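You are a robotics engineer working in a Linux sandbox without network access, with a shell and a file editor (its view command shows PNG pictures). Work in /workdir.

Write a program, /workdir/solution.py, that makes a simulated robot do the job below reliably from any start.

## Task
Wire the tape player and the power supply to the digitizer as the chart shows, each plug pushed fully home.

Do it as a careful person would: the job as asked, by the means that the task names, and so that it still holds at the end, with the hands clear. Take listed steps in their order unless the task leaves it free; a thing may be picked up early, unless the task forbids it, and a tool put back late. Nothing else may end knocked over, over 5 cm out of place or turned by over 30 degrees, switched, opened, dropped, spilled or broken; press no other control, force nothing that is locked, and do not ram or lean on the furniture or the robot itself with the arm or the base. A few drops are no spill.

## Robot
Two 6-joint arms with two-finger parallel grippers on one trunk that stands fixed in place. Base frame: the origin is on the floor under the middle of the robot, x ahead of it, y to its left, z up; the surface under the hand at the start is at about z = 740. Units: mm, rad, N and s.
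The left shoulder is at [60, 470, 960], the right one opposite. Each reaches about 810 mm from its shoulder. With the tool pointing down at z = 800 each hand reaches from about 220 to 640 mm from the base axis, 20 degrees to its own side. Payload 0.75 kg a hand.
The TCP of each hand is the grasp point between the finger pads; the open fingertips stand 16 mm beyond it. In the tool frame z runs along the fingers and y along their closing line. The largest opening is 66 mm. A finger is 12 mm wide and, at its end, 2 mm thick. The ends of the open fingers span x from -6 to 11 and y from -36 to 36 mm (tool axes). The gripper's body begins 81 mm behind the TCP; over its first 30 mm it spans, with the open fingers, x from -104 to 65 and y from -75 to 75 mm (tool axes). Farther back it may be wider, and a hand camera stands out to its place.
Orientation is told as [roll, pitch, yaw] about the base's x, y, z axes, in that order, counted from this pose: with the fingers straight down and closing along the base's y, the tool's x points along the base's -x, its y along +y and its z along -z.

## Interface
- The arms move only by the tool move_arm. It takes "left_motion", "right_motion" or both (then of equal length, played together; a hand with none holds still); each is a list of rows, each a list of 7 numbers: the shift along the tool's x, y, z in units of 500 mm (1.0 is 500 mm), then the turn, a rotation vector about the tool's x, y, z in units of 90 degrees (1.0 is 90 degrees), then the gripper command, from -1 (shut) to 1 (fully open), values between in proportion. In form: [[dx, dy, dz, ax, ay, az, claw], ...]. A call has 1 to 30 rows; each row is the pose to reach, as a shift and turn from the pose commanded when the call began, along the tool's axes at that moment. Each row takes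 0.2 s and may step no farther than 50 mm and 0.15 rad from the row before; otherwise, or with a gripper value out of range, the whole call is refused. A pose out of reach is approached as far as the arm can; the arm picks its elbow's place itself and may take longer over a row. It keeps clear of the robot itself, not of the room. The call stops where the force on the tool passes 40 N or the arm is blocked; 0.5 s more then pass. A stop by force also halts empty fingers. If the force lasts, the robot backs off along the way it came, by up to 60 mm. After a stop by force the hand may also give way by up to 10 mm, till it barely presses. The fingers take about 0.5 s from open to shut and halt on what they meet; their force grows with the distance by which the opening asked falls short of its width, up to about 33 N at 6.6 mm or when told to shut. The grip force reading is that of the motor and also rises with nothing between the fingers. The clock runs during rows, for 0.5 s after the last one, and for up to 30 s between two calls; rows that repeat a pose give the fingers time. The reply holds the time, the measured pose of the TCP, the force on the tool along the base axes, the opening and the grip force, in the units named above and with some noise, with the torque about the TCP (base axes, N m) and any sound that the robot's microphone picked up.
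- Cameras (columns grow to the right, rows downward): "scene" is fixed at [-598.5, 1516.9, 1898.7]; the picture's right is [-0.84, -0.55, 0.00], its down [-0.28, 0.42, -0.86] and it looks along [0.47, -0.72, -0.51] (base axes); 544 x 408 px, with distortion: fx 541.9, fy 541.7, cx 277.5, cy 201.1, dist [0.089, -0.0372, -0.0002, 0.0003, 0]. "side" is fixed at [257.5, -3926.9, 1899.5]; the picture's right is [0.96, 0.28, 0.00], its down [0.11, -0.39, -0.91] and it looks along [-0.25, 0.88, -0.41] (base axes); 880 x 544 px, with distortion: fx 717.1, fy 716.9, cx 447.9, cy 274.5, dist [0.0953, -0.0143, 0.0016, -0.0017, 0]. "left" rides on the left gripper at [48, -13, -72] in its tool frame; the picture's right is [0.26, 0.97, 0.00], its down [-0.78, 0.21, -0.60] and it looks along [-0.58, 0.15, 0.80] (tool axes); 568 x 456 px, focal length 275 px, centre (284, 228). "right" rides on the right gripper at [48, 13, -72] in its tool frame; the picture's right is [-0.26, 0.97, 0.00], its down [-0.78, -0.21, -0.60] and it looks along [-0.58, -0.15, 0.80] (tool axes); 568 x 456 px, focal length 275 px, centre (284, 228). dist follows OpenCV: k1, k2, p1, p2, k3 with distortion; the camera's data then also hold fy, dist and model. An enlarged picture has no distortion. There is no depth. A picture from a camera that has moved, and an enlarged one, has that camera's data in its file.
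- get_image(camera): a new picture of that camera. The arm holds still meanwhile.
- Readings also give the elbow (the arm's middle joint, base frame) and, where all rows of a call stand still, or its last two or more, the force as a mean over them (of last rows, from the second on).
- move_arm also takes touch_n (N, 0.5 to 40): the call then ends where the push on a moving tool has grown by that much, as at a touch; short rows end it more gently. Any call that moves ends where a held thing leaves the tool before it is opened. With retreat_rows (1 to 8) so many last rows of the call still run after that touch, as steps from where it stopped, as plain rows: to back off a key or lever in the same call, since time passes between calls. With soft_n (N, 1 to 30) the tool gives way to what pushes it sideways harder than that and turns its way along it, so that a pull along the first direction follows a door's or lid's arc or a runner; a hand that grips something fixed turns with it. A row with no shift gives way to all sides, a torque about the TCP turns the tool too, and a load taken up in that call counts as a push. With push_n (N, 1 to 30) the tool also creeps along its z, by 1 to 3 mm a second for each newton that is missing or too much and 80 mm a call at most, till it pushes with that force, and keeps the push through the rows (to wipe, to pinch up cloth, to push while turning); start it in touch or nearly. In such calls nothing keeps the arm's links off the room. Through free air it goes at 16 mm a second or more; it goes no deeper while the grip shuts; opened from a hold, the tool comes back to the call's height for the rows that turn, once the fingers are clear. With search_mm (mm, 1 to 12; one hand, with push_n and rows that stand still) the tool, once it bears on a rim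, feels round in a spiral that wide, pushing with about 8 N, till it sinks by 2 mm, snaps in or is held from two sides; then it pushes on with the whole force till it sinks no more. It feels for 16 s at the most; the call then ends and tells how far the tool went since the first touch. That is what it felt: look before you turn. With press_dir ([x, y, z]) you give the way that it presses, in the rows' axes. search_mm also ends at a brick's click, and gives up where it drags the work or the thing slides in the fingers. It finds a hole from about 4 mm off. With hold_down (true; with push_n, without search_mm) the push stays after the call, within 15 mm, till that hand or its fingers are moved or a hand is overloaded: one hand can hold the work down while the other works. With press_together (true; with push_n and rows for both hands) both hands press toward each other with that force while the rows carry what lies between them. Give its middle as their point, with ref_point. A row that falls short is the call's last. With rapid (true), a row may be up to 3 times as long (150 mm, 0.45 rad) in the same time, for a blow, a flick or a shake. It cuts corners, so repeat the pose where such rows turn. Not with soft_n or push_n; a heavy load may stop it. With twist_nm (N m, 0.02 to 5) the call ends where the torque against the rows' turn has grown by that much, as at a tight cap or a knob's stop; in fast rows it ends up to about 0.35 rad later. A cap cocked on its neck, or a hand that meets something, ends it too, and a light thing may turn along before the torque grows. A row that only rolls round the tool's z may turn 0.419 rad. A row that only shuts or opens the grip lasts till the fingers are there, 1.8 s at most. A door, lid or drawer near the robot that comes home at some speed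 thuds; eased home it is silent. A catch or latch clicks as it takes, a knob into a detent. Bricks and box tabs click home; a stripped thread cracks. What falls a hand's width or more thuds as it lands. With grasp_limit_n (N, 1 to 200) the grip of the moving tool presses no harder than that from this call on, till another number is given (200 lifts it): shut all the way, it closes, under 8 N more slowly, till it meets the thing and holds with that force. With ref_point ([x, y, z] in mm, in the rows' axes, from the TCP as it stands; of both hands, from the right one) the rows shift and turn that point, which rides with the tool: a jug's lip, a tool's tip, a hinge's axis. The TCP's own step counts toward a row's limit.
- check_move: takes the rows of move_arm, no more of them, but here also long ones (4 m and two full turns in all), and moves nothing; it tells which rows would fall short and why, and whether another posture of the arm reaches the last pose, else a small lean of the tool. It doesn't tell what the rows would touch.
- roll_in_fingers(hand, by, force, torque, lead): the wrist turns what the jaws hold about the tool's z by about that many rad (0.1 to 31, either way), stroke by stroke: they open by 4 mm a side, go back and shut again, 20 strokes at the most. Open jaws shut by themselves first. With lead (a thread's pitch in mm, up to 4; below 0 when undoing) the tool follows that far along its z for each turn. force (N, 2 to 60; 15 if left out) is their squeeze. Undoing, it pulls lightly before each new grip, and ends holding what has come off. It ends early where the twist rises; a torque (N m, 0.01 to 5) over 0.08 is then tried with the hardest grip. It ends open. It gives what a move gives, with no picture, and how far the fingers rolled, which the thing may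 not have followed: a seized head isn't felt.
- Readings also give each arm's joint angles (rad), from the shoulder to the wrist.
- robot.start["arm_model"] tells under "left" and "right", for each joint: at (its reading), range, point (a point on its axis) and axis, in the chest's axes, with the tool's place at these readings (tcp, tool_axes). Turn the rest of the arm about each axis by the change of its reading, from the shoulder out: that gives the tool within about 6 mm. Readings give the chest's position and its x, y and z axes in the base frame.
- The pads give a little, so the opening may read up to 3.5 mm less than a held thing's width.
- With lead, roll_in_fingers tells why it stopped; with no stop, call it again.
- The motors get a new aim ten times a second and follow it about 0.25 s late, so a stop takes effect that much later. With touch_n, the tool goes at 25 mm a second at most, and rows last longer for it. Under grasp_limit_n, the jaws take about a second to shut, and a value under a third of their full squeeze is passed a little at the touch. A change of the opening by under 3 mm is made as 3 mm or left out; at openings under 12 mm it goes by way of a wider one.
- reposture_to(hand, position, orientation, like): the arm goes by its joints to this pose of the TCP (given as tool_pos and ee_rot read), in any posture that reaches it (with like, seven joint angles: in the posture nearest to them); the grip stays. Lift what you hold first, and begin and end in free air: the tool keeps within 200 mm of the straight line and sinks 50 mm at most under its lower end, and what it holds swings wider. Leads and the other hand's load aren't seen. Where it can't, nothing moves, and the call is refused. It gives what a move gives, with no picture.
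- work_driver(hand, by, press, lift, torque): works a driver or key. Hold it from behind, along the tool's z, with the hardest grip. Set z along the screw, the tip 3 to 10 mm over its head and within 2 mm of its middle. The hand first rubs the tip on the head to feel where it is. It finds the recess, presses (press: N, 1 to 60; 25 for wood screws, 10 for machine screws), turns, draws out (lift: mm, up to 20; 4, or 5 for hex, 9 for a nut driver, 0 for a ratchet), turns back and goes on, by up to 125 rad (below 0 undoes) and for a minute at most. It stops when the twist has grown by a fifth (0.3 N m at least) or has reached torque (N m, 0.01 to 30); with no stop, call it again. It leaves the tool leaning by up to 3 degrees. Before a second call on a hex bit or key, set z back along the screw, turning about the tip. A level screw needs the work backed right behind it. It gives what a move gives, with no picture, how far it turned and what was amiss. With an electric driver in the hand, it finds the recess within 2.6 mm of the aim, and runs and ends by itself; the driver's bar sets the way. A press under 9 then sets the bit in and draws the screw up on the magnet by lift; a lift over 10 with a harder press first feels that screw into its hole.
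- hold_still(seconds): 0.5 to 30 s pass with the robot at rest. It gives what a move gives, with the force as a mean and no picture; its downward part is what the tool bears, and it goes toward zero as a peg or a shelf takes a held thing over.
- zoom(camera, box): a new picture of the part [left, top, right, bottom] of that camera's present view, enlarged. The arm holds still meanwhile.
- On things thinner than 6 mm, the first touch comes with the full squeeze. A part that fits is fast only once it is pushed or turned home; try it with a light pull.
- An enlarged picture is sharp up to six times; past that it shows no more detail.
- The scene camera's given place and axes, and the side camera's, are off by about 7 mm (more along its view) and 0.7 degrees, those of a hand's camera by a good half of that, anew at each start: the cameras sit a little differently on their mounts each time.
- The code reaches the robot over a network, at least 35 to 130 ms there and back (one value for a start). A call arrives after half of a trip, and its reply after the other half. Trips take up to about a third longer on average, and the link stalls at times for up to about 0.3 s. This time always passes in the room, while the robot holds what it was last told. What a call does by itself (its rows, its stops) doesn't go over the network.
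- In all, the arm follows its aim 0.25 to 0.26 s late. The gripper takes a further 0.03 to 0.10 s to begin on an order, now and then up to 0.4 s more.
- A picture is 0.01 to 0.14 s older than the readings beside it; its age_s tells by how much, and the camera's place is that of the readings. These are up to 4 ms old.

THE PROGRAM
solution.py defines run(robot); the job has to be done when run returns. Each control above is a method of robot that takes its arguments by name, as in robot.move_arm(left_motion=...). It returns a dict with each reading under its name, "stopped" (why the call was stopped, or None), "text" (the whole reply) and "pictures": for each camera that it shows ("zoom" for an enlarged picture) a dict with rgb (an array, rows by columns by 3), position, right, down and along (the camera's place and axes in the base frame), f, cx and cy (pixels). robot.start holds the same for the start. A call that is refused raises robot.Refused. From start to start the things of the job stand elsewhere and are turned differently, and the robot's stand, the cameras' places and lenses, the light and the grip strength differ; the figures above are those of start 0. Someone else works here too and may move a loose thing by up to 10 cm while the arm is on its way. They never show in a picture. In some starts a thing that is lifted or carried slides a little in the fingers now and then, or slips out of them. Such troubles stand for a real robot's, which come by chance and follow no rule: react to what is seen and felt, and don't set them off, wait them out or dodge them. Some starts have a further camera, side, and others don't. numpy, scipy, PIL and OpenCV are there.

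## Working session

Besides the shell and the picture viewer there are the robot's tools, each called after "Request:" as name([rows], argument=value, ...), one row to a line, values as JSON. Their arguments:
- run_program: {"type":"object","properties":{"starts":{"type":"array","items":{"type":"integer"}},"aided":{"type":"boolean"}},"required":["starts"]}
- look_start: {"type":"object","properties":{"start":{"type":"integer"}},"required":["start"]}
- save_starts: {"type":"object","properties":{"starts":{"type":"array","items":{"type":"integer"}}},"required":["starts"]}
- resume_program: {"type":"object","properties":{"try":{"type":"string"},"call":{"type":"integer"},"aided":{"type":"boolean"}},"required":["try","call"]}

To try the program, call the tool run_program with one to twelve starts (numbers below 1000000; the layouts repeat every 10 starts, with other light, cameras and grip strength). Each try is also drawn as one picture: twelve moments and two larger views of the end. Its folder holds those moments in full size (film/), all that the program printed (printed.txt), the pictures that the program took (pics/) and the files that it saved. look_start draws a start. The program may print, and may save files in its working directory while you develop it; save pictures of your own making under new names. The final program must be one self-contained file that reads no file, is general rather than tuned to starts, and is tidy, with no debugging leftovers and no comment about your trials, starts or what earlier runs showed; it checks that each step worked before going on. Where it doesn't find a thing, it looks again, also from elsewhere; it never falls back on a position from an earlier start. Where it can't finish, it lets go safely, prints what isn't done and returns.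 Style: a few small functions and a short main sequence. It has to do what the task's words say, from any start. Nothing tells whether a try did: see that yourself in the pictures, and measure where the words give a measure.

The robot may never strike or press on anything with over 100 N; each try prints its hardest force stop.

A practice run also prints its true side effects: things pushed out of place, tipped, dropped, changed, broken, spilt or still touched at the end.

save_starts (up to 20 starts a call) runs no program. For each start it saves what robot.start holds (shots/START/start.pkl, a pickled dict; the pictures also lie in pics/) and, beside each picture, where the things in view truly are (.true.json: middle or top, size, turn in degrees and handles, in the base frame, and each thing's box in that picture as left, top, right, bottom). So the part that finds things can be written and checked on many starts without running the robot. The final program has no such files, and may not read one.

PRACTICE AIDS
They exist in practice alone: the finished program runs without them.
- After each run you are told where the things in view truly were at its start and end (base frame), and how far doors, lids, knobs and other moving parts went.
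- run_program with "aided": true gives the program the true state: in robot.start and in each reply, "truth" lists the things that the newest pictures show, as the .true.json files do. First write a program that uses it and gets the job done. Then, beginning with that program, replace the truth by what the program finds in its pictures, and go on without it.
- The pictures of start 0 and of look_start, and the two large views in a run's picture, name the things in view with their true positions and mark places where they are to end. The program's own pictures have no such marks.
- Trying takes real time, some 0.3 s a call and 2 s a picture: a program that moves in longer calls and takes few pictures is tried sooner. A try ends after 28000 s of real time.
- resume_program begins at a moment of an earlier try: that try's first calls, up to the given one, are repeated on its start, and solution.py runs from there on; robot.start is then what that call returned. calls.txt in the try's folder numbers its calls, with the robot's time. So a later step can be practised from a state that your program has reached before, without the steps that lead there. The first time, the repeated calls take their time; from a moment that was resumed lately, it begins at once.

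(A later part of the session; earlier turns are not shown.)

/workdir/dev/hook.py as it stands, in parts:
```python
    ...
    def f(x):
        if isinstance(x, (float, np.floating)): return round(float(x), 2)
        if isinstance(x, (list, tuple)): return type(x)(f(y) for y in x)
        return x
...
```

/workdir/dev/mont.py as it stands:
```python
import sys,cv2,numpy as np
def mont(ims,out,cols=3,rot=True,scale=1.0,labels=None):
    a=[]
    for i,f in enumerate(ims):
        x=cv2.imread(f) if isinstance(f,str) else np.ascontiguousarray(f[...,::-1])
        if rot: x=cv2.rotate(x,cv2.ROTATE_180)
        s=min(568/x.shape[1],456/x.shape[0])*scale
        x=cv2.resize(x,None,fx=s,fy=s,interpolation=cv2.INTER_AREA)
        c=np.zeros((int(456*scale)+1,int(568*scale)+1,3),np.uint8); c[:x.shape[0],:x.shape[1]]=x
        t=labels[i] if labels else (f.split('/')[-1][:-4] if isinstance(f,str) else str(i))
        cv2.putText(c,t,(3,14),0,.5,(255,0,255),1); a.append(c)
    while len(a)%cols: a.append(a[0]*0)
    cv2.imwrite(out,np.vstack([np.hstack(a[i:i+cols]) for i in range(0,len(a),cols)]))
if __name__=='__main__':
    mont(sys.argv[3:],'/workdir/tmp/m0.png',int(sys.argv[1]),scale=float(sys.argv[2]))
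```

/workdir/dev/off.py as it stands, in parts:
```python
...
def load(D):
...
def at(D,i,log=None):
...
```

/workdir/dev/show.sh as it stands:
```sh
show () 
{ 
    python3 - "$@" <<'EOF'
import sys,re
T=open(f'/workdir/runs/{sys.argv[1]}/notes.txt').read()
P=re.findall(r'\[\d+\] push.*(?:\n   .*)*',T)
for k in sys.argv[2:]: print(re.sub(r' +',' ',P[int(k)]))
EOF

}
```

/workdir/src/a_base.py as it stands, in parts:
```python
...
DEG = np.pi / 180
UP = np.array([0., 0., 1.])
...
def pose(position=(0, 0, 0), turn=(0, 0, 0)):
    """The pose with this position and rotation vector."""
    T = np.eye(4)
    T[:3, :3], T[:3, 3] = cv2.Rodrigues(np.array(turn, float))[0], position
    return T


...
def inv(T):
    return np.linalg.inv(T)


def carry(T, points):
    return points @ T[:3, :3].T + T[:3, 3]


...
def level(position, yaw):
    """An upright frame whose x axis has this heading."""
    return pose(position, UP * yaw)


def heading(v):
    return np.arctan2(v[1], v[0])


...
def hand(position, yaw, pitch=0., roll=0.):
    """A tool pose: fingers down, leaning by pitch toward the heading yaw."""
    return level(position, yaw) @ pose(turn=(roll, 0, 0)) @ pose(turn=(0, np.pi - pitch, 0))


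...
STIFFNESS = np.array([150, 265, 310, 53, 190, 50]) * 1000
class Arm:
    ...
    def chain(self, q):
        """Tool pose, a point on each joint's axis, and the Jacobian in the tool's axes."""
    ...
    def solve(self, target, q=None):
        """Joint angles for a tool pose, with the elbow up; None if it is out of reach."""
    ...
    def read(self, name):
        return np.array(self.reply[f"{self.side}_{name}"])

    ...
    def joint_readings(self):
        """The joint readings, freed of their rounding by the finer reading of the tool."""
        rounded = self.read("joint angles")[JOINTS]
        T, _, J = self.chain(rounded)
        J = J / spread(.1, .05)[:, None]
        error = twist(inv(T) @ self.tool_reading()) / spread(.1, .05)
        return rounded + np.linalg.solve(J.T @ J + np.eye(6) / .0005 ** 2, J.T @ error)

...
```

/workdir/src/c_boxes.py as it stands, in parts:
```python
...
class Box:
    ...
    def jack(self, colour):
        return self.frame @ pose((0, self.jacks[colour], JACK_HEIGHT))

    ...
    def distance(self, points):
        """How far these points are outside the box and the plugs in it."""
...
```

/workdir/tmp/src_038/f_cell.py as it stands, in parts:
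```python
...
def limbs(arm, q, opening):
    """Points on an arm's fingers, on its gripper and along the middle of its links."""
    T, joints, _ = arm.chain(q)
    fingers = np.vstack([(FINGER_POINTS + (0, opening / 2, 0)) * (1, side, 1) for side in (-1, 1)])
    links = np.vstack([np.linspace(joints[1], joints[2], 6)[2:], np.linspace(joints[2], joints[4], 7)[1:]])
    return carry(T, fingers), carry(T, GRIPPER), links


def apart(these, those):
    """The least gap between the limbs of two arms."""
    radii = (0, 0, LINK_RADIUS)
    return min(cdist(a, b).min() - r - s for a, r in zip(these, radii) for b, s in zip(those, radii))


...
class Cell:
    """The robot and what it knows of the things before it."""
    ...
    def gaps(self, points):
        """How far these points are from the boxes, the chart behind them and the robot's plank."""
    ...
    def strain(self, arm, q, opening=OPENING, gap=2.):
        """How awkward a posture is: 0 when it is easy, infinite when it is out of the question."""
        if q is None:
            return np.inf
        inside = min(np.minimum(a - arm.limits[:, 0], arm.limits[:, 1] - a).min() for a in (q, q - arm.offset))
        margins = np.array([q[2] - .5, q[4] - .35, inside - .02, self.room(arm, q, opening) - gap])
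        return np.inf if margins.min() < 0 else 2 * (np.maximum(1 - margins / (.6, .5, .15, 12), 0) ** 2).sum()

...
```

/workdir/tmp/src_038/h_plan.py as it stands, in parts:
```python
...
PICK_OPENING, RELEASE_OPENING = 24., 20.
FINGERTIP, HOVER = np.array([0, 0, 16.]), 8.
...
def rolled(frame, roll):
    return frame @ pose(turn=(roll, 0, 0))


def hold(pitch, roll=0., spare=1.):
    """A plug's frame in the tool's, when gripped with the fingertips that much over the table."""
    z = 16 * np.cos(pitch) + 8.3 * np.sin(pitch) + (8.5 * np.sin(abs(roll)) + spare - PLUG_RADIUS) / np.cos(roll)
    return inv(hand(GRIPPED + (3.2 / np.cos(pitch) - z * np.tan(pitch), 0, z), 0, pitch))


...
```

```bash
cd /workdir && source dev/show.sh; show 042_start40 2 | cut -c1-110; show 042_start44 1 | cut -c1-110; show 042_start52 14| cut -c1-110; show 042_start45 1 4| cut -c1-110
```

```text
[276] push 15.0 1.0 9.93 False 
 F4.0 [ 0. -0.1] d6.8 e[ 0.2 -0.4] R5 SEEN [ 6.9 -0. 0.2] ang [ 0.1 -0.6] box [ 0.1 -0.2 -0.1] 
 F4.0 [ 0. -0.2] d7.0 e[ 0.1 -0.3] R11 
 F6.0 [ 0. -0.2] d7.3 e[-0.1 -0.2] R15 
 F8.0 [ 0. -0.2] d7.6 e[-0. -0.2] R13 SEEN [ 8. -0.4 -0.3] ang [-0.2 -0.7] box [-0.4 0.2 0.2] 
 F8.0 [ 0. -0.2] d8.2 e[-0.1 -0.4] R15 
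 F9.0 [ 0. -0.3] d8.5 e[-0.3 -0.4] R15 
 F10.0 [-0. -0.4] d9.0 e[-0.2 -0.3] R12 SEEN [ 8.6 -0.3 -0.3] ang [ 0.3 -0.6] box [0.3 0.4 0. ] 
 F10.0 [-0. -0.4] d9.1 e[-0. -0.3] R20 
 F10.0 [-0. -0.4] d9.0 e[-0. -0.3] R20 
 F11.0 [-0. -0.4] d10.2 e[-0.2 -0.7] R22 SEEN [ 9.4 -0.3 -0.2] ang [ 0.5 -0.6] box [ 1.4 0.6 -0.3] 
 F10.0 [-0. -2.9] d9.7 e[0.1 0.2] R19 
 F11.0 [-0. -2.9] d9.7 e[0.1 0.3] R19 
 F12.0 [-0. -2.9] d10.1 e[0.1 0.4] R20 
 F13.0 [-0. -2.9] d10.7 e[0.1 1.1] R22 SEEN [ 9.9 -0.3 -0.4] ang [0.2 0.8] box [ 2.1 0.6 -0.4] 
 F13.0 [-0. -2.9] d10.3 e[0.1 0.4] R18 
 F13.0 [-0. -2.9] d10.5 e[-0. 0.5] R21 
 F14.0 [-0. -2.9] d12.4 e[0.2 0.4] R18 SEEN [10.2 -0.1 0.1] ang [0.5 1.8] box [ 4.3 0.3 -0.7] 
 F13.0 [-0. -5.4] d11.2 e[0. 1.3] R22 SEEN [10.1 -0.1 0.2] ang [0.3 2.2] box [ 5.2 0.4 -0.9] 
 F12.0 [-0. -5.4] d10.4 e[0. 1.3] R24 
 F13.0 [-0. -5.4] d10.7 e[-0. 1.3] R24 
 F14.0 [-0. -5.4] d10.8 e[-0.2 1.2] R18 
 F15.0 [-0. -5.4] d11.0 e[-0.1 1.3] R21 SEEN [ 9.9 -0.1 0.2] ang [0.1 2.6] box [ 6.1 0.6 -0.9]
[220] push 15.0 1.0 9.8 False 
 F4.0 [0. 0.] d8.2 e[-0. -0.5] R4 
 F6.0 [ 0. -0.2] d8.4 e[-0.1 -0.4] R8 
 F8.0 [ 0. -0.2] d8.6 e[-0. -0.1] R9 
 F9.0 [ 0. -0.2] d8.9 e[ 0. -0.1] R10 SEEN [8.9 0.1 0.1] ang [ 0.1 -0.5] box [-0. -0. -0.1] 
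 F9.0 [ 0. -0.2] d9.1 e[-0. -0.3] R10 
 F10.0 [ 0. -0.3] d9.3 e[-0. -0.2] R10 
 F11.0 [ 0. -0.3] d9.6 e[-0.1 -0.1] R12 SEEN [9.4 0.1 0.1] ang [ 0.3 -0.3] box [ 0.2 0.2 -0.2] 
 F11.0 [ 0. -0.3] d9.5 e[ 0.2 -0. ] R12 
 F12.0 [ 0. -0.3] d10.8 e[-0.1 -0.4] R12 SEEN [9.8 0. 0. ] ang [ 0.4 -0. ] box [ 1.2 0.5 -0.5] 
 F12.0 [ 0. -0.3] d13.0 e[-0.3 -0. ] R11 SEEN [9.9 0.1 0. ] ang [ 1.1 -0.2] box [ 4.3 1.1 -1.1] 
 F11.0 [ 0.3 -2.8] d10.4 e[-0.1 0.9] R12 
 F11.0 [ 0.3 -2.8] d10.5 e[-0.2 0.8] R12 
 F12.0 [ 0.3 -2.8] d10.7 e[-0.3 1.1] R13 SEEN [10. 0.1 0.1] ang [0.1 1.5] box [ 4.8 1.5 -1.1] 
 F11.0 [ 0.3 -5.3] d10.1 e[0. 1.] R12 
 F12.0 [ 0.3 -5.3] d10.0 e[0. 1.1] R15 
 F13.0 [ 0.3 -5.3] d10.2 e[0.2 1.3] R15 
 F14.0 [ 0.3 -5.3] d10.3 e[0.1 1.4] R15 
 F15.0 [ 0.3 -5.3] d11.3 e[-0.2 1.5] R15 SEEN [9.8 0.2 0.3] ang [0.4 2.4] box [ 5.8 1.6 -1.6]
[746] push 16.0 1.0 11.11 False 
 F4.0 [0. 0.3] d4.6 e[-0.2 0.8] R6 SEEN [4.3 0.1 0.1] ang [0.2 0.9] box [ 0.1 0.2 -0.2] 
 F4.0 [0. 0.5] d4.3 e[0. 0.2] R5 
 F6.0 [0. 0.5] d7.5 e[ 0.1 -0.1] R6 SEEN [7.9 0.1 0.1] ang [-0.3 0.3] box [-0.2 -0. -0.3] 
 F6.0 [0. 0.5] d8.5 e[-0.2 0.4] R10 
 F6.0 [0. 0.6] d8.8 e[-0.2 0.5] R9 SEEN [8.7 0.1 0.1] ang [0.1 0.3] box [-0. 0.3 -0.2] 
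 F6.0 [0. 0.6] d8.7 e[ 0.1 -0.1] R8 
 F8.0 [0. 0.6] d9.1 e[-0. -0.2] R9 
 F9.0 [0. 0.6] d9.3 e[-0. -0.2] R10 
 F10.0 [0. 0.6] d9.7 e[ 0.3 -0.1] R12 SEEN [9.3 0.1 0.2] ang [-0. 0.] box [ 0.2 -0. -0.3] 
 F10.0 [0. 0.6] d9.5 e[-0. 0.1] R13 
 F11.0 [0. 0.6] d9.9 e[ 0.1 -0.1] R12 
 F11.0 [0. 0.6] d10.1 e[-0.1 -0.2] R13 SEEN [10. 0. 0.] ang [-0.2 -0.1] box [ 0.4 0. -0.2] 
 F11.0 [0. 0.6] d10.4 e[-0.2 0.1] R13 
 F12.0 [0. 0.6] d14.2 e[-0.2 -0.5] R14 SEEN [11.2 -0.1 -0.3] ang [-0.3 -0.5] box [3.7 0.1 0.2] 
 F11.0 [ 0. -1.9] d12.0 e[ 0.3 -0.2] R14 SEEN [11.2 -0.1 -0.3] ang [ 0.2 -0.5] box [ 4.4 -0.1 0.2] 
 F10.0 [ 0. -4.4] d11.6 e[0.2 0.9] R9 
 F10.0 [ 0. -4.4] d11.7 e[0.2 1.4] R12 
 F11.0 [ 0. -4.4] d11.8 e[0. 1.9] R13 
 F12.0 [ 0. -4.4] d11.9 e[-0.2 1.9] R15 
 F13.0 [ 0. -4.4] d12.1 e[-0.1 2.4] R16 SEEN [10.9 -0.1 0.2] ang [0. 4.5] box [4.7 0.1 0. ] 
 F12.0 [ 0. -4.4] d11.0 e[-0.1 2.5] R14 
 F13.0 [ 0. -4.4] d11.3 e[0. 2.6] R15 
 F14.0 [ 0. -4.4] d11.3 e[0. 2.6] R16 
 F15.0 [ 0. -4.4] d11.4 e[0.1 2.6] R18 
 F16.0 [ 0. -4.4] d14.2 e[-0.1 3. ] R17 SEEN [11.1 -0.1 0.3] ang [-0.1 5. ] box [6.3 0.1 0.1]
[263] push 7.0 1.0 8.61 False 
 F4.0 [-0.2 -0.2] d7.5 e[-0.1 -0.6] R7 SEEN [ 7.9 -0.2 0.1] ang [-0.3 -0.2] box [-0. 0.1 -0.1] 
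 F4.0 [-0.2 -0.2] d7.9 e[ 0. -0.1] R8 
 F6.0 [-0.2 -0.2] d8.0 e[ 0.1 -0.1] R9 
 F8.0 [-0.2 -0.2] d8.8 e[0. 0.2] R9 SEEN [ 8.5 -0.2 0.1] ang [0. 0.] box [ 0.3 0.1 -0.1] 
 F8.0 [-0.2 -0.2] d12.4 e[-0.5 -1.1] R4 SEEN [ 8.9 -0.2 0.1] ang [ 1.4 -1.1] box [ 3.8 1. -1.1] 
 F7.0 [ 0.3 -2.7] d12.3 e[-0.3 -0.4] R4 SEEN [ 8.6 -0.2 0.1] ang [ 0.6 -1.7] box [ 7.4 1.2 -1.7]
[426] push 11.0 1.0 9.94 False 
 F4.0 [0. 0.] d3.7 e[-0.1 -0.2] R7 
 F4.0 [0. 0.] d3.9 e[-0.1 -0. ] R9 SEEN [ 3.7 -0.1 0.2] ang [-0. -0.8] box [-0.1 0. 0.1] 
 F4.0 [ 0. -0.1] d3.8 e[ 0.1 -0.6] R8 
 F6.0 [ 0. -0.4] d4.4 e[ 0.4 -0. ] R10 
 F6.0 [ 0.1 -0.4] d7.3 e[ 0.1 -0.2] R4 SEEN [ 7.5 -0.2 0.2] ang [ 0.1 -0.1] box [-0.2 0.1 0.1] 
 F6.0 [ 0.1 -0.4] d7.9 e[ 0. -0.1] R6 
 F8.0 [ 0.1 -0.4] d8.6 e[ 0.4 -0. ] R13 SEEN [ 8.2 -0.2 0.3] ang [0.3 0. ] box [ 0.2 -0.2 0.1] 
 F8.0 [ 0.1 -0.4] d8.3 e[ 0.1 -0.1] R9 
 F9.0 [ 0.1 -0.4] d8.5 e[ 0. -0.] R9 
 F10.0 [ 0.1 -0.4] d10.8 e[-0.3 -0.1] R8 SEEN [ 9.2 -0.3 0.1] ang [ 0.8 -0.1] box [ 1.8 0.4 -0.5] 
 F9.0 [ 0.2 -2.9] d9.5 e[ 0.3 -0.1] R10 
 F10.0 [ 0.3 -2.9] d9.6 e[0.2 0.1] R10 
 F11.0 [ 0.3 -2.9] d9.6 e[0.2 0.1] R11 
 F12.0 [ 0.3 -2.9] d13.4 e[-0.4 0.4] R10 SEEN [ 9.9 -0.3 0.1] ang [0.8 0.4] box [ 5.5 0.9 -1.2] 
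 F11.0 [ 0.4 -5.4] d10.6 e[-0. 0.8] R12 SEEN [ 9.9 -0.2 0.1] ang [0.5 1. ] box [ 5.9 1.1 -1.4]
```

```bash
cd /workdir && cat > tmp/t33.py <<'EOF'
exec(open('/workdir/dev/off.py').read())
L=pickle.load(open('/workdir/tmp/layouts.pkl','rb'))
log=pickle.load(open('/workdir/runs/008_start0/log.pkl','rb'))
for s in (2,3,4,5,0,9):
    T=L[s]
    cell=Cell(types.SimpleNamespace(start=log[0][2])); helper,arm=cell.arms
    for b in cell.boxes:
        t=[t for t in T if t['name']==b.name][0]; b.frame=level((*t['centre'][:2],740),(t['yaw']+90)*DEG)@pose((-b.depth/2,0,0))
    box=cell.digitizer; opts=[]
    for x,y in itertools.product((20,55,90),(105,75,45,15)):
        spot=carry(box.frame,np.array([x,y,box.height+HOVER]))
        for turn,pitch,spin in itertools.product((-60,-40,-20,0,20),(20,35,50,65),(0,-45,45,90,-90)):
            down=helper.solve(hand(spot,heading(spot-helper.shoulder)+turn*DEG,pitch*DEG)@pose(-FINGERTIP,UP*spin*DEG))
            c=cell.strain(helper,down,0,0)
            if c<np.inf:
                l=limbs(helper,down,0)
                if min(cell.player.distance(l[0]).min(),cell.gaps(l[1]).min())>HOVER+6: opts.append((c,x,y,turn,pitch,spin,l))
    print('layout',s,len(opts),flush=True)
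    for colour in ('yellow','white','red'):
        for pitch in (16,24,42,50):
            out=''
            for roll in (0,20,30,38,49):
                q=arm.solve(rolled(box.jack(colour),roll*DEG)@inv(hold(pitch*DEG)))
                if cell.strain(arm,q,RELEASE_OPENING,.5)<np.inf:
                    busy=limbs(arm,q,RELEASE_OPENING)
                    best=max(((apart(busy,o[-1]),)+o[:-1] for o in opts),default=None)
                    if best: out+=' r%d:%.0f(c%.0f %d,%d t%d p%d s%d)'%(roll,*best)
            print('  ',colour[0],pitch,out)
EOF
python3 tmp/t33.py
```

```text
layout 2 117
   y 16  r0:5(c3 20,105 t-40 p65 s-45) r20:27(c3 20,105 t-40 p65 s45) r30:37(c3 20,105 t-40 p65 s45)
   y 24  r0:5(c4 20,105 t-40 p65 s0) r20:27(c3 20,105 t-40 p65 s45) r30:39(c3 20,105 t-40 p65 s45) r38:43(c3 20,105 t-40 p65 s45)
   y 42  r0:6(c4 55,75 t-20 p65 s-90) r20:25(c3 20,105 t-40 p65 s45) r30:34(c3 20,105 t-40 p65 s45)
   y 50  r0:5(c3 20,105 t0 p35 s-45) r20:23(c3 20,105 t-40 p65 s45) r30:34(c3 20,105 t-40 p65 s45)
   w 16  r0:27(c3 20,105 t-40 p65 s45) r20:64(c3 20,105 t-40 p65 s45)
   w 24  r0:28(c3 20,105 t-40 p65 s45) r20:59(c3 20,105 t-40 p65 s45) r30:73(c3 20,105 t-40 p65 s45)
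   w 42  r0:34(c3 20,105 t-40 p65 s45) r20:58(c3 20,105 t-40 p65 s45) r30:68(c3 20,105 t-40 p65 s45)
   w 50  r0:33(c3 20,105 t-40 p65 s45) r20:57(c3 20,105 t-40 p65 s45) r30:68(c3 20,105 t-40 p65 s45)
   r 16  r0:65(c3 20,105 t-40 p65 s45) r20:102(c3 20,105 t-40 p65 s45)
   r 24  r0:68(c3 20,105 t-40 p65 s45) r20:97(c3 20,105 t-40 p65 s45) r30:113(c3 20,105 t-40 p65 s45)
   r 42  r0:73(c3 20,105 t-40 p65 s45) r20:95(c3 20,105 t-40 p65 s45)
   r 50  r0:77(c3 20,105 t-40 p65 s45) r20:95(c3 20,105 t-40 p65 s45)
layout 3 221
   y 16  r0:5(c2 20,105 t-40 p65 s45) r20:25(c2 20,105 t-40 p65 s45) r30:35(c2 20,105 t-40 p65 s45)
   y 24  r0:6(c2 20,105 t-40 p65 s45) r20:24(c2 20,105 t-40 p65 s45) r30:35(c2 20,105 t-40 p65 s45) r38:42(c2 20,105 t-40 p65 s45)
   y 42  r20:21(c2 20,105 t-40 p65 s45) r30:30(c2 20,105 t-40 p65 s45) r38:39(c2 20,105 t-40 p65 s45)
   y 50  r20:17(c2 20,105 t-40 p65 s45) r30:30(c2 20,105 t-40 p65 s45) r38:38(c2 20,105 t-40 p65 s45)
   w 16  r0:24(c2 20,105 t-40 p65 s45) r20:61(c2 20,105 t-40 p65 s45) r30:74(c2 20,105 t-40 p65 s45)
   w 24  r0:26(c2 20,105 t-40 p65 s45) r20:55(c2 20,105 t-40 p65 s45) r30:67(c2 20,105 t-40 p65 s45) r38:76(c2 20,105 t-40 p65 s45)
   w 42  r0:36(c1 20,105 t-40 p50 s90) r20:53(c2 20,105 t-40 p65 s45) r30:63(c2 20,105 t-40 p65 s45)
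   w 50  r0:32(c1 20,105 t-40 p50 s90) r20:52(c2 20,105 t-40 p65 s45) r30:62(c2 20,105 t-40 p65 s45)
   r 16  r0:64(c2 20,105 t-40 p65 s45) r20:96(c2 20,105 t-40 p65 s45)
   r 24  r0:66(c2 20,105 t-40 p65 s45) r20:91(c2 20,105 t-40 p65 s45) r30:107(c2 20,105 t-40 p65 s45)
   r 42  r0:70(c2 20,105 t-40 p65 s45) r20:89(c2 20,105 t-40 p65 s45) r30:100(c2 20,105 t-40 p65 s45)
   r 50  r0:72(c2 20,105 t-40 p65 s45) r20:89(c2 20,105 t-40 p65 s45) r30:100(c2 20,105 t-40 p65 s45)
layout 4 112
   y 16  r0:5(c4 20,105 t-40 p65 s-45) r20:27(c4 20,105 t-40 p65 s45) r30:37(c4 20,105 t-40 p65 s45)
   y 24  r0:4(c4 20,105 t-40 p65 s0) r20:28(c4 20,105 t-40 p65 s45) r30:40(c4 20,105 t-40 p65 s45)
   y 42  r0:6(c4 55,75 t-20 p65 s-90) r20:26(c4 20,105 t-40 p65 s45) r30:35(c4 20,105 t-40 p65 s45)
   y 50  r0:8(c3 55,105 t-20 p65 s-90) r20:24(c4 20,105 t-40 p65 s45) r30:35(c4 20,105 t-40 p65 s45)
   w 16  r0:28(c4 20,105 t-40 p65 s45) r20:65(c4 20,105 t-40 p65 s45)
   w 24  r0:29(c4 20,105 t-40 p65 s45) r20:60(c4 20,105 t-40 p65 s45) r30:74(c4 20,105 t-40 p65 s45)
   w 42  r0:35(c4 20,105 t-40 p65 s45) r20:59(c4 20,105 t-40 p65 s45) r30:69(c4 20,105 t-40 p65 s45)
   w 50  r0:35(c4 20,105 t-40 p65 s45) r20:58(c4 20,105 t-40 p65 s45) r30:69(c4 20,105 t-40 p65 s45)
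   r 16  r0:66(c4 20,105 t-40 p65 s45) r20:103(c4 20,105 t-40 p65 s45)
   r 24  r0:68(c4 20,105 t-40 p65 s45) r20:99(c4 20,105 t-40 p65 s45)
   r 42  r0:74(c4 20,105 t-40 p65 s45) r20:96(c4 20,105 t-40 p65 s45)
   r 50  r0:77(c4 20,105 t-40 p65 s45) r20:96(c4 20,105 t-40 p65 s45)
layout 5 64
   y 16  r0:3(c2 20,75 t-20 p65 s-90) r20:3(c3 20,75 t20 p65 s-45) r30:4(c4 20,45 t-20 p50 s90) r38:5(c4 20,105 t20 p50 s45)
   y 24  r0:2(c3 20,45 t-20 p65 s-90) r20:3(c4 20,105 t0 p50 s0) r30:4(c4 20,45 t-20 p50 s-45) r38:4(c3 20,105 t20 p50 s90)
   y 42  r20:3(c3 20,105 t0 p50 s-90) r30:4(c3 20,105 t0 p50 s-90) r38:5(c3 20,105 t0 p50 s90)
   y 50  r20:4(c3 20,105 t0 p50 s-45) r30:4(c3 20,75 t0 p50 s-45) r38:6(c3 20,75 t-20 p50 s90)
   w 16  r0:4(c3 20,105 t0 p50 s90) r20:7(c3 20,105 t0 p50 s45) r30:16(c3 20,75 t-20 p50 s90) r38:21(c3 20,75 t-20 p50 s90)
   w 24  r0:4(c3 20,75 t-20 p50 s-90) r20:6(c3 20,105 t0 p50 s45) r30:11(c3 20,75 t-20 p50 s90)
   w 42  r0:2(c3 20,45 t-20 p65 s-90) r20:7(c3 20,75 t-20 p50 s90) r30:7(c3 20,105 t0 p50 s45)
   w 50  r0:4(c3 20,75 t-20 p50 s-90) r20:8(c3 20,75 t-20 p50 s90) r30:8(c4 20,105 t0 p50 s0)
   r 16  r0:11(c4 20,105 t0 p50 s0) r20:27(c3 20,75 t-20 p50 s90) r30:35(c3 20,105 t0 p50 s45)
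   r 24  r0:9(c4 20,105 t0 p50 s0) r20:25(c3 20,105 t0 p50 s45) r30:34(c3 20,105 t0 p50 s45)
   r 42  r0:10(c4 20,105 t0 p50 s0) r20:14(c3 20,75 t-20 p50 s90) r30:24(c3 20,75 t-20 p50 s-90)
   r 50  r0:12(c4 20,105 t0 p50 s0) r20:16(c3 20,75 t-20 p50 s90) r30:22(c3 20,75 t-20 p50 s-90)
layout 0 355
   y 16  r0:26(c3 55,105 t-60 p35 s45) r20:55(c3 55,105 t-60 p35 s45) r30:65(c2 55,105 t-60 p35 s90) r38:70(c3 55,105 t-60 p35 s45) r49:85(c1 90,105 t-40 p35 s90)
   y 24  r0:34(c2 90,105 t-40 p35 s0) r20:59(c3 55,105 t-60 p35 s45)
   y 42  r0:53(c3 55,105 t-60 p35 s0) r20:80(c2 90,105 t-40 p35 s-45)
   y 50  r0:73(c3 55,105 t-60 p35 s0) r20:93(c2 90,105 t-40 p35 s-45) r30:95(c2 90,105 t-40 p35 s45)
   w 16  r0:54(c3 55,105 t-60 p35 s45) r20:82(c3 55,105 t-60 p35 s0) r30:95(c3 55,105 t-60 p35 s0) r38:107(c1 90,105 t-40 p35 s90) r49:122(c1 90,105 t-40 p35 s90)
   w 24  r0:61(c3 55,105 t-60 p35 s45) r20:89(c3 55,105 t-60 p35 s0) r49:122(c1 90,105 t-40 p35 s90)
   w 42  r0:85(c1 90,105 t-40 p35 s-90) r20:97(c2 90,105 t-40 p35 s45)
   w 50  r0:96(c1 90,105 t-40 p35 s-90) r20:106(c2 90,105 t-40 p35 s45)
   r 16  r0:90(c3 55,105 t-60 p35 s45) r20:119(c1 90,105 t-40 p35 s90) r30:131(c1 90,105 t-40 p35 s90) r38:141(c1 90,105 t-40 p35 s90) r49:150(c2 90,105 t-40 p35 s45)
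   r 24  r0:99(c3 55,105 t-60 p35 s45) r49:151(c2 90,105 t-40 p35 s45)
   r 42  r0:109(c1 90,105 t-40 p35 s-90)
   r 50  r0:120(c2 90,105 t-40 p35 s-45) r20:130(c3 55,105 t-60 p35 s45)
layout 9 181
   y 16  r20:38(c2 55,105 t-40 p35 s90) r30:51(c2 55,105 t-40 p35 s90) r38:63(c2 55,105 t-40 p35 s90) r49:72(c2 55,105 t-40 p35 s90)
   y 24  r20:40(c2 55,105 t-40 p35 s45) r30:53(c2 90,105 t-20 p35 s45)
   y 42  r0:36(c2 55,105 t-40 p35 s90) r20:56(c2 55,105 t-40 p35 s45)
   y 50  r0:54(c2 90,105 t-20 p35 s-45) r20:64(c2 90,105 t-20 p35 s-45) r30:73(c2 55,105 t-40 p35 s45)
   w 16  r0:38(c2 55,105 t-40 p35 s45) r20:70(c2 55,105 t-40 p35 s90) r30:80(c2 55,105 t-40 p35 s90) r38:89(c2 55,105 t-40 p35 s45) r49:95(c2 55,105 t-40 p35 s90)
   w 24  r0:39(c2 55,105 t-40 p35 s45) r20:74(c2 55,105 t-40 p35 s90)
   w 42  r0:64(c2 55,105 t-40 p35 s90) r20:79(c2 90,105 t-20 p35 s45)
   w 50  r0:74(c2 55,105 t-40 p35 s90) r20:87(c2 55,105 t-40 p35 s45) r30:99(c2 90,105 t-20 p35 s45)
   r 16  r0:80(c2 55,105 t-40 p35 s90) r20:100(c2 55,105 t-40 p35 s0) r30:117(c2 55,105 t-40 p35 s0) r38:129(c2 55,105 t-40 p35 s0) r49:130(c2 55,105 t-40 p35 s45)
   r 24  r0:81(c2 55,105 t-40 p35 s90) r20:106(c2 55,105 t-40 p35 s90) r49:133(c2 90,105 t-20 p35 s-90)
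   r 42  r0:94(c2 55,105 t-40 p35 s90)
   r 50  r0:102(c2 55,105 t-40 p35 s90) r20:118(c2 55,105 t-40 p35 s90)
```

```bash
cd /workdir && cat > tmp/t34.py <<'EOF'
exec(open('/workdir/dev/off.py').read())
np.set_printoptions(precision=1,suppress=True,linewidth=200)
for r,a,b in (('037_start34',455,490),('042_start42',1017,1030)):
    log=pickle.load(open(f'/workdir/runs/{r}/log.pkl','rb')); print(r)
    cell,_=at('',a,log); arm=cell.arms[0]
    for i in range(a,b):
        n,k,o,st=log[i]
        if 'left_tool_pos' not in o or not ('left_motion' in k or k.get('hand')=='left'): continue
        arm.reply=o; aim=log[i+1][3]['arms'][0][2]; q=arm.joint_readings(); T,_,J=arm.chain(q)
        w=np.r_[arm.read('force')@T[:3,:3],1000*arm.read('ft_torque')@T[:3,:3]]
        print(i,n[:4],len(k.get('left_motion',[])),'pos',arm.read('tool_pos'),'aim-q',(aim-q)*1000,'from wrench',-(w@J)/STIFFNESS*1000,'sag',st['sag'][0]*1000,(o['stopped'] or '')[:150])
EOF
python3 tmp/t34.py
```

```text
037_start34
455 move 5 pos [591.4  13.1 796.8] aim-q [  1.9 -13.2 -22.9   8.2  -3.7  -3.8] from wrench [  2.5 -10.3 -18.8   2.3 -18.9  -0.3] sag [ 0.1  1.7 -7.4  2.3  2.6 -2.1] 
457 move 1 pos [591.4  13.  797. ] aim-q [  2.  -10.4 -22.    6.9  -5.2  -4.2] from wrench [  0.5  -8.3 -14.9   0.3 -15.1  -1.1] sag [ 0.1  1.7 -7.4  2.3  2.6 -2.1] 
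458 move 1 pos [591.4  13.  797.2] aim-q [  2.6 -12.  -25.1   5.7  -3.9  -3.8] from wrench [  4.8 -11.2 -16.2   3.2 -15.7  -0.3] sag [ 0.1  1.7 -7.4  2.3  2.6 -2.1] 
459 move 1 pos [591.4  12.9 797.2] aim-q [  3.5 -11.9 -31.4   5.4  -0.2  -5.9] from wrench [  5.6  -9.4 -12.5   3.  -12.3  -0.5] sag [ 0.1  1.7 -7.4  2.3  2.6 -2.1] 
460 move 1 pos [591.3  12.8 797.5] aim-q [  4.8 -15.6 -24.9   6.  -14.   -2.8] from wrench [  6.1 -13.3 -19.5   3.9 -19.3  -0.6] sag [ 0.1  1.7 -7.4  2.3  2.6 -2.1] 
461 move 1 pos [591.4  12.7 797.6] aim-q [  5.1 -17.  -26.4   2.7 -12.6   0.3] from wrench [  5.7 -15.8 -22.5   4.1 -22.4  -0.7] sag [ 0.1  1.7 -7.4  2.3  2.6 -2.1] 
462 move 1 pos [591.5  12.6 797.7] aim-q [  5.1 -20.1 -24.6   8.  -19.7  -4.4] from wrench [  4.7 -17.6 -24.7   3.7 -24.7  -0.3] sag [ 0.1  1.7 -7.4  2.3  2.6 -2.1] 
463 move 1 pos [591.6  12.4 797.9] aim-q [  6.6 -23.1 -24.6   6.2 -23.4  -3.2] from wrench [  3.  -18.6 -27.1   3.  -28.   -0.8] sag [ 0.1  1.7 -7.4  2.3  2.6 -2.1] 
464 move 1 pos [592.   12.3 798.4] aim-q [  7.2 -26.5 -23.8   7.4 -28.7  -1.8] from wrench [ 10.9 -18.  -28.2   6.7 -30.2  -0.7] sag [ 0.1  1.7 -7.4  2.3  2.6 -2.1] 
465 move 1 pos [591.9  12.3 798.4] aim-q [0. 0. 0. 0. 0. 0.] from wrench [-1.9  6.6  1.4 -0.2 -0.2  0.8] sag [ 0.1  1.7 -7.4  2.3  2.6 -2.1] stopped in row 1 (left hand): the force on the tool passed its limit at 40 N (the readings are from after the stop); the commanded pose is now the mea
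466 move 5 pos [591.8  12.5 798.6] aim-q [  0.5 -29.8 -13.5   0.2   1.4  -0.1] from wrench [  1.5 -11.2  -0.1   1.6   4.4   0.4] sag [ 0.1  1.7 -7.4  2.3  2.6 -2.1] 
467 move 5 pos [592.3  11.9 801.2] aim-q [  0.6 -26.5 -13.2  -1.8   2.5  -0.1] from wrench [-0.  -5.7  1.6  0.6  4.3  0.3] sag [ 0.1  1.7 -7.4  2.3  2.6 -2.1] 
468 move 8 pos [580.4  23.3 849.4] aim-q [ -1.1 -28.4   5.6  -4.6  -5.4   2.4] from wrench [ 0.6 -2.1  8.7  0.3 10.5  1. ] sag [ 0.1  1.7 -7.4  2.3  2.6 -2.1] 
469 move 6 pos [566.7  36.  902.8] aim-q [  0.4  29.1 -35.    1.7  23.2   6.6] from wrench [ -0.6  -6.8 -13.1   2.4 -17.9   1.3] sag [ 0.5  4.9 -4.2 -0.9  0.5  0.6] 
471 move 3 pos [567.2  35.2 903.5] aim-q [  2.   25.9 -26.1  -0.9  15.9   6.1] from wrench [ -0.5  -8.1 -12.9   0.9 -17.1   0.5] sag [ 0.5  4.9 -4.2 -0.9  0.5  0.6] 
473 move 7 pos [591.7  12.9 859.4] aim-q [ 1.2 21.  -4.  -6.5  0.6  6.1] from wrench [-4.3  8.1  5.1 -2.3  2.5 -0.1] sag [ 0.5  4.9 -4.2 -0.9  0.5  0.6] 
474 move 10 pos [594.7   9.1 831.1] aim-q [  2.2  21.  -12.6  -4.4  10.7   2.6] from wrench [ 4.5  3.5 -2.   2.3 -4.2  0.4] sag [ 0.5  4.9 -4.2 -0.9  0.5  0.6] 
475 move 8 pos [593.7  12.5 825.6] aim-q [-0.5 19.7 -3.4 -3.5  5.1  0.5] from wrench [-5.4  4.6  0.6 -1.4 -1.1  0.9] sag [ 0.3  8.1 -3.3 -3.1  3.7  0.6] 
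476 move 7 pos [592.6  10.5 822.7] aim-q [ 2.2 17.3 -2.7 -5.6  6.4  5.7] from wrench [ 1.8  2.2 -3.5  0.5 -4.3 -0.2] sag [ 0.9 11.3 -2.8 -2.5  3.2  0.6] 
477 move 6 pos [591.9  13.5 817.1] aim-q [-0.9 14.   0.1 -3.2  0.1  4.5] from wrench [ 0.7 -0.4 -8.1  0.6 -8.9 -0.4] sag [ 0.5 14.5 -2.1 -4.5  5.5  0.6] 
478 move 7 pos [591.5  10.8 803.2] aim-q [-0.4 15.6 -1.2  9.1  3.5 -8. ] from wrench [-1.   2.9 -1.4  1.2 -3.   1.5] sag [ 0.8 15.  -0.6 -3.2  2.3  1.3] 
479 move 5 pos [591.8  12.  802.3] aim-q [-3.2 14.5 -0.5  0.7  7.4  1.8] from wrench [-3.6  2.5 -2.5 -0.1 -3.5  0.8] sag [-0.6 15.  -0.2  0.   3.9 -1.5] 
480 move 4 pos [591.8  11.5 802.5] aim-q [ -0.2  14.3   0.2 -15.5   6.2  16.8] from wrench [-2.7  5.9  3.6 -0.6  1.4  0.9] sag [-0.7 15.   0.2 -0.5  4.2  0.7] 
481 move 4 pos [591.5  12.6 801.3] aim-q [  0.2  13.    1.6 -13.5   3.8  11.9] from wrench [ 1.8  2.2 -3.6 -0.2 -4.6 -1. ] sag [-0.7 15.   0.8 -3.7  4.2  3.9] 
482 move 5 pos [591.7  13.1 801.5] aim-q [ -0.4 -16.2  -2.1  -2.1  -2.2   7.2] from wrench [-1.6 -8.  -6.1 -0.5 -4.4 -0.3] sag [-0.7 15.   1.7 -6.8  3.   6.2] 
483 move 5 pos [591.8  12.7 802.3] aim-q [ -0.7 -15.6  -1.   -1.9  -2.3   7.1] from wrench [ 5.9 -6.2 -5.   1.9 -3.5 -0.5] sag [-0.7 15.   1.7 -6.8  3.   6.2] 
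484 move 8 pos [575.9  28.6 835.1] aim-q [ -4.2 -25.   -3.2   9.3   4.3 -10. ] from wrench [-2.1 -3.2  8.  -0.7  8.4  0.8] sag [-0.7 15.   1.7 -6.8  3.   6.2] 
485 move 7 pos [567.1  35.3 902.6] aim-q [  2.4  24.5 -25.9  -1.8  15.7   4.8] from wrench [  0.5  -7.1 -13.1   1.1 -18.1   0.2] sag [-1.2 15.   0.3 -3.6  4.6  3. ] 
487 move 3 pos [567.2  35.1 902.7] aim-q [  1.4  22.3 -21.5  -0.5  14.    2.6] from wrench [  1.7  -4.4  -9.8   0.7 -14.1  -0.6] sag [-1.2 15.   0.3 -3.6  4.6  3. ] 
489 move 7 pos [591.5  11.1 859. ] aim-q [-1.9 15.9  4.4 -2.3 -1.7 -3.8] from wrench [-0.2  9.8  6.1 -0.   3.3  0.6] sag [-1.2 15.   0.3 -3.6  4.6  3. ] 
042_start42
1017 move 1 pos [598.7  25.1 804.9] aim-q [  3.6 -17.1  -4.8   1.3 -24.    1.8] from wrench [ -2.2  -9.7 -17.7  -0.9 -26.1  -1.3] sag [ 0.4 -3.9  7.9  5.3 -7.  -3.9] 
1018 move 1 pos [598.9  24.7 805. ] aim-q [  3.1 -17.8  -7.3   3.4 -25.6   1.2] from wrench [ -2.1  -8.6 -16.8  -0.9 -25.7  -0.6] sag [ 0.4 -3.9  7.9  5.3 -7.  -3.9] 
1020 move 1 pos [599.1  24.1 805.3] aim-q [  0.8 -16.2 -10.3   3.3 -22.6  -0.6] from wrench [  4.6 -10.3 -13.6   3.2 -19.5  -1.1] sag [ 0.4 -3.9  7.9  5.3 -7.  -3.9] 
1021 move 1 pos [599.1  24.4 807.1] aim-q [0. 0. 0. 0. 0. 0.] from wrench [-3.4 -8.8 -5.7 -2.4 -4.2 -1.2] sag [ 0.4 -3.9  7.9  5.3 -7.  -3.9] stopped in row 1 (left hand): the force on the tool passed its limit at 40 N (the readings are from after the stop); the commanded pose is now the mea
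1022 move 5 pos [599.1  24.7 806.6] aim-q [  0.6 -32.4 -10.1   5.4   1.9  -3.7] from wrench [ 2.2 -7.7  4.   0.4 13.7 -1.1] sag [ 0.4 -3.9  7.9  5.3 -7.  -3.9] 
1023 move 5 pos [600.4  23.2 813.6] aim-q [  0.6 -15.  -27.3   2.   18.9  -2.9] from wrench [ 1.8  4.2 11.3  1.5 18.1  0.9] sag [ 0.4 -3.9  7.9  5.3 -7.  -3.9] 
1024 move 8 pos [589.   32.8 863.3] aim-q [ -1.  -24.1 -10.2  -5.6   7.9   5.1] from wrench [-1.5  3.1 12.9 -1.3 17.2  0.3] sag [ 0.4 -3.9  7.9  5.3 -7.  -3.9] 
1025 move 4 pos [575.5  46.8 872.5] aim-q [  0.6 -22.1 -21.7  -5.5  10.7   4.4] from wrench [ -1.1 -11.6  -7.2  -1.2  -4.1  -1.4] sag [ 0.8 -0.7  4.7  5.3 -3.8 -3.9] 
1026 repo 0 pos [575.7  46.5 877. ] aim-q [  0.2 -20.4 -10.2  -3.9  -1.9   4.1] from wrench [  1.1 -11.2 -14.1   2.  -15.6  -0.6] sag [ 0.8 -0.7  4.7  5.3 -3.8 -3.9] 
1028 move 3 pos [576.   46.4 877.3] aim-q [ -1.4 -22.6  -5.2  -1.3  -3.8  -1.5] from wrench [-0.5 -3.7 -4.9 -1.3 -5.6 -0.7] sag [ 0.8 -0.7  4.7  5.3 -3.8 -3.9] 
```

```bash
cd /workdir && source dev/show.sh; show 042_start46 1 3 | cut -c1-110; show 042_start43 14 19 | cut -c1-110; show 042_start55 10| cut -c1-110
```

```text
[208] push 14.11 1.02 9.73 False 
 F4.0 [0. 0.] d5.8 e[-0.2 -0.1] R17 SEEN [ 5. -0. 0.3] ang [0.1 0.3] box [ 0.7 0.2 -0.1] 
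 F4.0 [0. 0.] d5.2 e[-0.1 0.2] R17 
 F6.0 [0. 0.] d6.2 e[0.2 0.3] R5 SEEN [ 6.8 -0.1 0.3] ang [0.2 0.1] box [ 0.1 0.1 -0. ] 
 F6.0 [0. 0.] d7.5 e[0.3 0.1] R20 SEEN [ 7.7 -0.1 -0.1] ang [ 0.1 -0.1] box [-0.3 0. 0.1] 
 F6.0 [0. 0.] d7.9 e[ 0.1 -0.2] R19 
 F8.0 [0. 0.] d8.4 e[ 0.1 -0.2] R18 
 F8.0 [0. 0.] d8.6 e[ 0. -0.1] R10 SEEN [ 8.5 -0.1 -0.1] ang [ 0.3 -0.3] box [-0.1 0.1 0. ] 
 F8.0 [0. 0.] d8.7 e[ 0.2 -0.2] R16 
 F9.0 [0. 0.] d8.9 e[0.1 0.1] R25 
 F10.0 [0. 0.] d9.0 e[ 0.1 -0. ] R25 
 F11.1 [0. 0.] d9.3 e[0. 0.1] R27 SEEN [ 9.1 -0.3 -0.6] ang [-0. -0.1] box [ 0.2 0.1 -0.1] 
 F11.1 [0. 0.] d9.1 e[ 0.1 -0.1] R26 
 F12.1 [0. 0.] d9.4 e[-0. -0.5] R28 
 F13.1 [ 0. -0.2] d9.6 e[ 0.1 -0.4] R29 
 F14.1 [ 0. -0.3] d9.9 e[ 0.2 -0.4] R30 SEEN [9.7 0. 0.2] ang [ 0.3 -0.3] box [ 0.3 -0.2 -0.1]
[334] push 20.12 1.19 8.9 False 
 F4.0 [0. 0.] d5.2 e[ 0.1 -0.1] R13 SEEN [ 4.2 0.1 -0.1] ang [-0.1 -1.2] box [ 0.5 -0. 0.2] 
 F4.0 [ 0. -0.3] d5.2 e[ 0. -0.4] R15 SEEN [ 4.6 0.2 -0.1] ang [-0.6 -2. ] box [ 0.6 -0.3 0.3] 
 F4.0 [-0. -1.1] d5.9 e[ 0.2 -1. ] R8 SEEN [ 6.3 0.1 -0.1] ang [ 0.3 -1.2] box [ 0.8 -0.2 0.4] 
 F4.0 [-0. -1.5] d7.6 e[ 0. -0.7] R15 SEEN [8. 0.1 0. ] ang [ 0.4 -0.2] box [ 0.7 -0.2 0.4] 
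 F4.0 [-0. -1.5] d7.9 e[ 0.1 -0.1] R13 
 F6.0 [-0. -1.5] d8.6 e[ 0.3 -0.2] R17 
 F6.0 [-0. -1.5] d8.9 e[ 0.2 -0.2] R18 SEEN [ 7.9 -0. -0.4] ang [ 0.1 -1.6] box [ 1.1 -0.1 0.3] 
 F6.0 [-0. -2.] d8.1 e[ 0. -0.7] R16 
 F6.7 [-0. -2.5] d8.2 e[-0.1 -0.7] R15 
 F7.3 [-0. -2.9] d8.5 e[-0.1 -0.6] R20 
 F8.0 [-0. -3.1] d8.8 e[-0.2 -0.7] R20 SEEN [ 9.7 0. -0.4] ang [-0.1 -1.3] box [ 0.3 -0.1 0.4] 
 F8.0 [-0. -3.5] d9.9 e[-0.1 -0.5] R21 
 F8.4 [-0. -3.7] d10.2 e[0. 0.6] R24 
 F9.6 [-0. -3.4] d10.3 e[0.1 0.7] R21 
 F10.0 [-0. -3.] d10.4 e[0.1 0.7] R23 SEEN [ 8.5 -0.2 -1.5] ang [-0.6 -1.8] box [ 1.9 -0.5 0.2] 
 F9.0 [-0. -5.5] d8.8 e[-0.3 -0.7] R13 
 F10.2 [-0.1 -5.5] d8.7 e[-0.2 -0.5] R24 
 F11.4 [-0.1 -5.5] d8.7 e[ 0. -0.2] R27 
 F12.6 [-0.1 -5.5] d8.7 e[ 0.2 -0.2] R26 
 F13.8 [-0.1 -5.5] d8.7 e[ 0.2 -0.1] R28 
 F15.0 [-0.1 -5.5] d8.8 e[ 0.2 -0.1] R26 
 F16.1 [-0.1 -5.5] d8.9 e[ 0.4 -0.1] R30 
 F17.3 [-0. -5.5] d8.9 e[ 0.5 -0.1] R28 
 F18.5 [ 0.2 -5.5] d9.0 e[ 0.6 -0.1] R29 
 F19.7 [ 0.5 -5.5] d8.9 e[ 0.5 -0.1] R32
[840] push 23.33 2.0 9.74 False 
 F4.0 [0. 0.] d5.0 e[-0. -0.2] R25 
 F4.0 [0. 0.] d5.1 e[ 0. -0.1] R26 
 F6.0 [0. 0.] d5.8 e[-0. -0.4] R23 SEEN [5.7 0.2 0.2] ang [-0.2 -0.1] box [0.1 0. 0.1] 
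 F6.0 [0. 0.] d6.6 e[-0.2 0.3] R23 SEEN [ 6.5 0.3 -0.2] ang [-0.3 -0.2] box [ 0.3 -0.1 0.2] 
 F6.0 [0. 0.] d7.2 e[-0.1 -0.1] R23 
 F6.0 [0. 0.] d8.2 e[-0.2 -0.3] R26 SEEN [ 8. 0.4 -0.2] ang [-0.5 -0.4] box [ 0.4 -0.2 0.4] 
 F6.0 [0. 0.] d8.0 e[-0. -0.2] R22 
 F8.0 [0. 0.] d8.3 e[ 0. -0.3] R11 
 F10.0 [0. 0.] d8.8 e[ 0.2 -0.2] R28 SEEN [ 8.5 0.2 -0.2] ang [-0.1 -0.5] box [ 0.7 -0.1 0.4] 
 F10.0 [0. 0.] d8.4 e[-0. -0.3] R26 
 F12.0 [ 0. -0.] d8.4 e[-0. -0.3] R23 
 F14.0 [ 0. -0.] d9.0 e[-0. -0.3] R28 
 F14.0 [ 0. -0.] d9.0 e[-0. -0.3] R29 
 F16.0 [ 0. -0.] d9.1 e[ 0. -0.3] R18 
 F18.0 [ 0. -0.1] d9.7 e[ 0.1 -0.4] R30 SEEN [ 9.2 0.1 -0.1] ang [ 0.2 -0.7] box [ 1.3 -0.1 0.3] 
 F18.0 [ 0. -0.1] d9.2 e[ 0.1 -0.4] R28 
 F20.0 [ 0. -0.2] d9.2 e[-0.2 1. ] R12 
 F22.0 [0. 0.5] d9.6 e[-0.2 0.8] R29 
 F22.7 [0. 1.] d9.7 e[-0. 0.4] R24
[1004] push 24.67 2.0 10.53 False 
 F4.0 [0. 0.] d6.7 e[-0.2 0. ] R22 SEEN [ 7. 0.6 -0.5] ang [-0.6 -0.3] box [-0.3 -0.2 0.5] 
 F4.0 [-0. 0.] d8.1 e[ 0.2 -0.2] R25 SEEN [ 7.9 0.1 -0.2] ang [-0. -0.4] box [-0.1 0.1 0.3] 
 F4.0 [-0. 0.] d8.3 e[ 0.1 -0.3] R25 
 F6.0 [-0. 0.] d8.8 e[-0.1 -0.3] R27 SEEN [ 8.6 0.3 -0.4] ang [ 0. -0.6] box [ 0.1 -0.1 0.3] 
 F6.0 [-0. -0.] d8.6 e[ 0. -0.5] R26 
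 F8.0 [-0. -0.3] d9.3 e[-0.1 -0.5] R29 SEEN [ 9. 0.2 -0.1] ang [ 0. -0.9] box [0.4 0.1 0.3] 
 F8.0 [-0. -0.4] d9.4 e[ 0. -0.4] R30 
 F10.0 [-0. -0.5] d10.0 e[ 0.2 -0.3] R30 SEEN [ 9.7 0.2 -0.4] ang [-0. -1.1] box [ 0.7 -0. 0.3] 
 F10.0 [-0. -0.8] d9.2 e[-0. -0.3] R2 
 F10.7 [-0. -0.9] d9.7 e[-0.1 -0.1] R19 
 F10.7 [-0. -0.9] d9.7 e[-0.1 -0.1] R18 
 F12.7 [-0. -0.9] d9.9 e[-0. -0.1] R25 
 F14.7 [-0. -0.9] d9.7 e[ 0. -0.] R11 
 F16.7 [-0. -0.9] d10.4 e[ 0.2 -0.3] R30 SEEN [10.1 0.1 -0. ] ang [ 0.2 -0.1] box [ 0.8 -0.1 0.3] 
 F16.7 [-0. -0.9] d10.0 e[ 0.1 -0.1] R29 
 F18.7 [-0. -0.9] d9.8 e[0. 0.1] R12 
 F20.7 [-0. -0.9] d10.1 e[ 0. -0.] R26 
 F22.7 [-0. -0.9] d10.6 e[0.2 0.1] R29 
 F22.7 [-0. -0.9] d10.5 e[0.2 0. ] R29
[578] push 13.33 2.0 8.99 False 
 F4.0 [0. 0.] d4.1 e[ 0.1 -0.2] R23 
 F6.0 [0. 0.] d4.7 e[ 0.2 -0.4] R26 SEEN [ 5.1 0.7 -0.4] ang [ 0.1 -0.8] box [-0.4 0.1 -0.1] 
 F6.0 [ 0. -0.1] d5.2 e[-0. -0.4] R23 
 F8.0 [ 0. -0.2] d5.8 e[-0.1 -0.4] R23 SEEN [ 5.7 1. -0.6] ang [ 0.1 -1. ] box [-0.3 -0.1 -0.1] 
 F8.0 [ 0. -0.4] d5.9 e[-0. -0.6] R22 
 F10.0 [ 0. -0.7] d7.6 e[-0. -0.6] R21 SEEN [ 7.2 0.9 -0.5] ang [ 0. -0.9] box [ 0. 0. -0.1] 
 F10.0 [ 0. -0.9] d7.7 e[ 0.2 -0.5] R26 
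 F10.0 [ 0. -1.1] d8.7 e[ 0.2 -0.6] R26 SEEN [ 8.4 0.8 -0.6] ang [-0.1 -1.3] box [ 0.2 -0.2 -0. ] 
 F10.0 [ 0. -1.6] d8.6 e[-0. -0.7] R28 
 F10.7 [ 0. -1.9] d8.6 e[-0. -0.4] R26 
 F11.3 [ 0. -2.] d8.6 e[-0.1 -0.1] R27 
 F13.3 [ 0. -2.] d9.5 e[-0.2 0.8] R34 SEEN [ 9. 0.7 -0.6] ang [0.1 0.9] box [ 0.2 0.1 -0. ]
```

```bash
cd /workdir && python3 dev/nn.py runs/042_start45 119 232 | cut -c1-900; python3 dev/nn.py runs/042_start55 114 230 | cut -c1-900;  python3 dev/nn.py runs/042_start43 378 476 | cut -c1-900; python3 dev/nn.py runs/042_start43 1070 1146 | cut -c1-900; python3 dev/nn.py runs/042_start42 830 891 | cut -c1-900
```

```text
Traceback (most recent call last):
  File "/workdir/dev/nn.py", line 13, in <module>
    elif k=='push': v=num(r); cur+=f' p{v[0]:.0f}'+(f'd{v[1]:.0f}' if v[1] else '')+f':{v[2]:.1f}'+(f'({v[3]:.0f},{v[4]:.0f})' if max(abs(v[3]),abs(v[4]))>2 else '')
                                                                                                                                          ~^^^
IndexError: list index out of range
Traceback (most recent call last):
  File "/workdir/dev/nn.py", line 13, in <module>
    elif k=='push': v=num(r); cur+=f' p{v[0]:.0f}'+(f'd{v[1]:.0f}' if v[1] else '')+f':{v[2]:.1f}'+(f'({v[3]:.0f},{v[4]:.0f})' if max(abs(v[3]),abs(v[4]))>2 else '')
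                                                                                                                                          ~^^^
IndexError: list index out of range
Traceback (most recent call last):
  File "/workdir/dev/nn.py", line 13, in <module>
    elif k=='push': v=num(r); cur+=f' p{v[0]:.0f}'+(f'd{v[1]:.0f}' if v[1] else '')+f':{v[2]:.1f}'+(f'({v[3]:.0f},{v[4]:.0f})' if max(abs(v[3]),abs(v[4]))>2 else '')
                                                                                                                                          ~^^^
IndexError: list index out of range
Traceback (most recent call last):
  File "/workdir/dev/nn.py", line 13, in <module>
    elif k=='push': v=num(r); cur+=f' p{v[0]:.0f}'+(f'd{v[1]:.0f}' if v[1] else '')+f':{v[2]:.1f}'+(f'({v[3]:.0f},{v[4]:.0f})' if max(abs(v[3]),abs(v[4]))>2 else '')
                                                                                                                                          ~^^^
IndexError: list index out of range
Traceback (most recent call last):
  File "/workdir/dev/nn.py", line 13, in <module>
    elif k=='push': v=num(r); cur+=f' p{v[0]:.0f}'+(f'd{v[1]:.0f}' if v[1] else '')+f':{v[2]:.1f}'+(f'({v[3]:.0f},{v[4]:.0f})' if max(abs(v[3]),abs(v[4]))>2 else '')
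                                                                                                                                          ~^^^
IndexError: list index out of range
```

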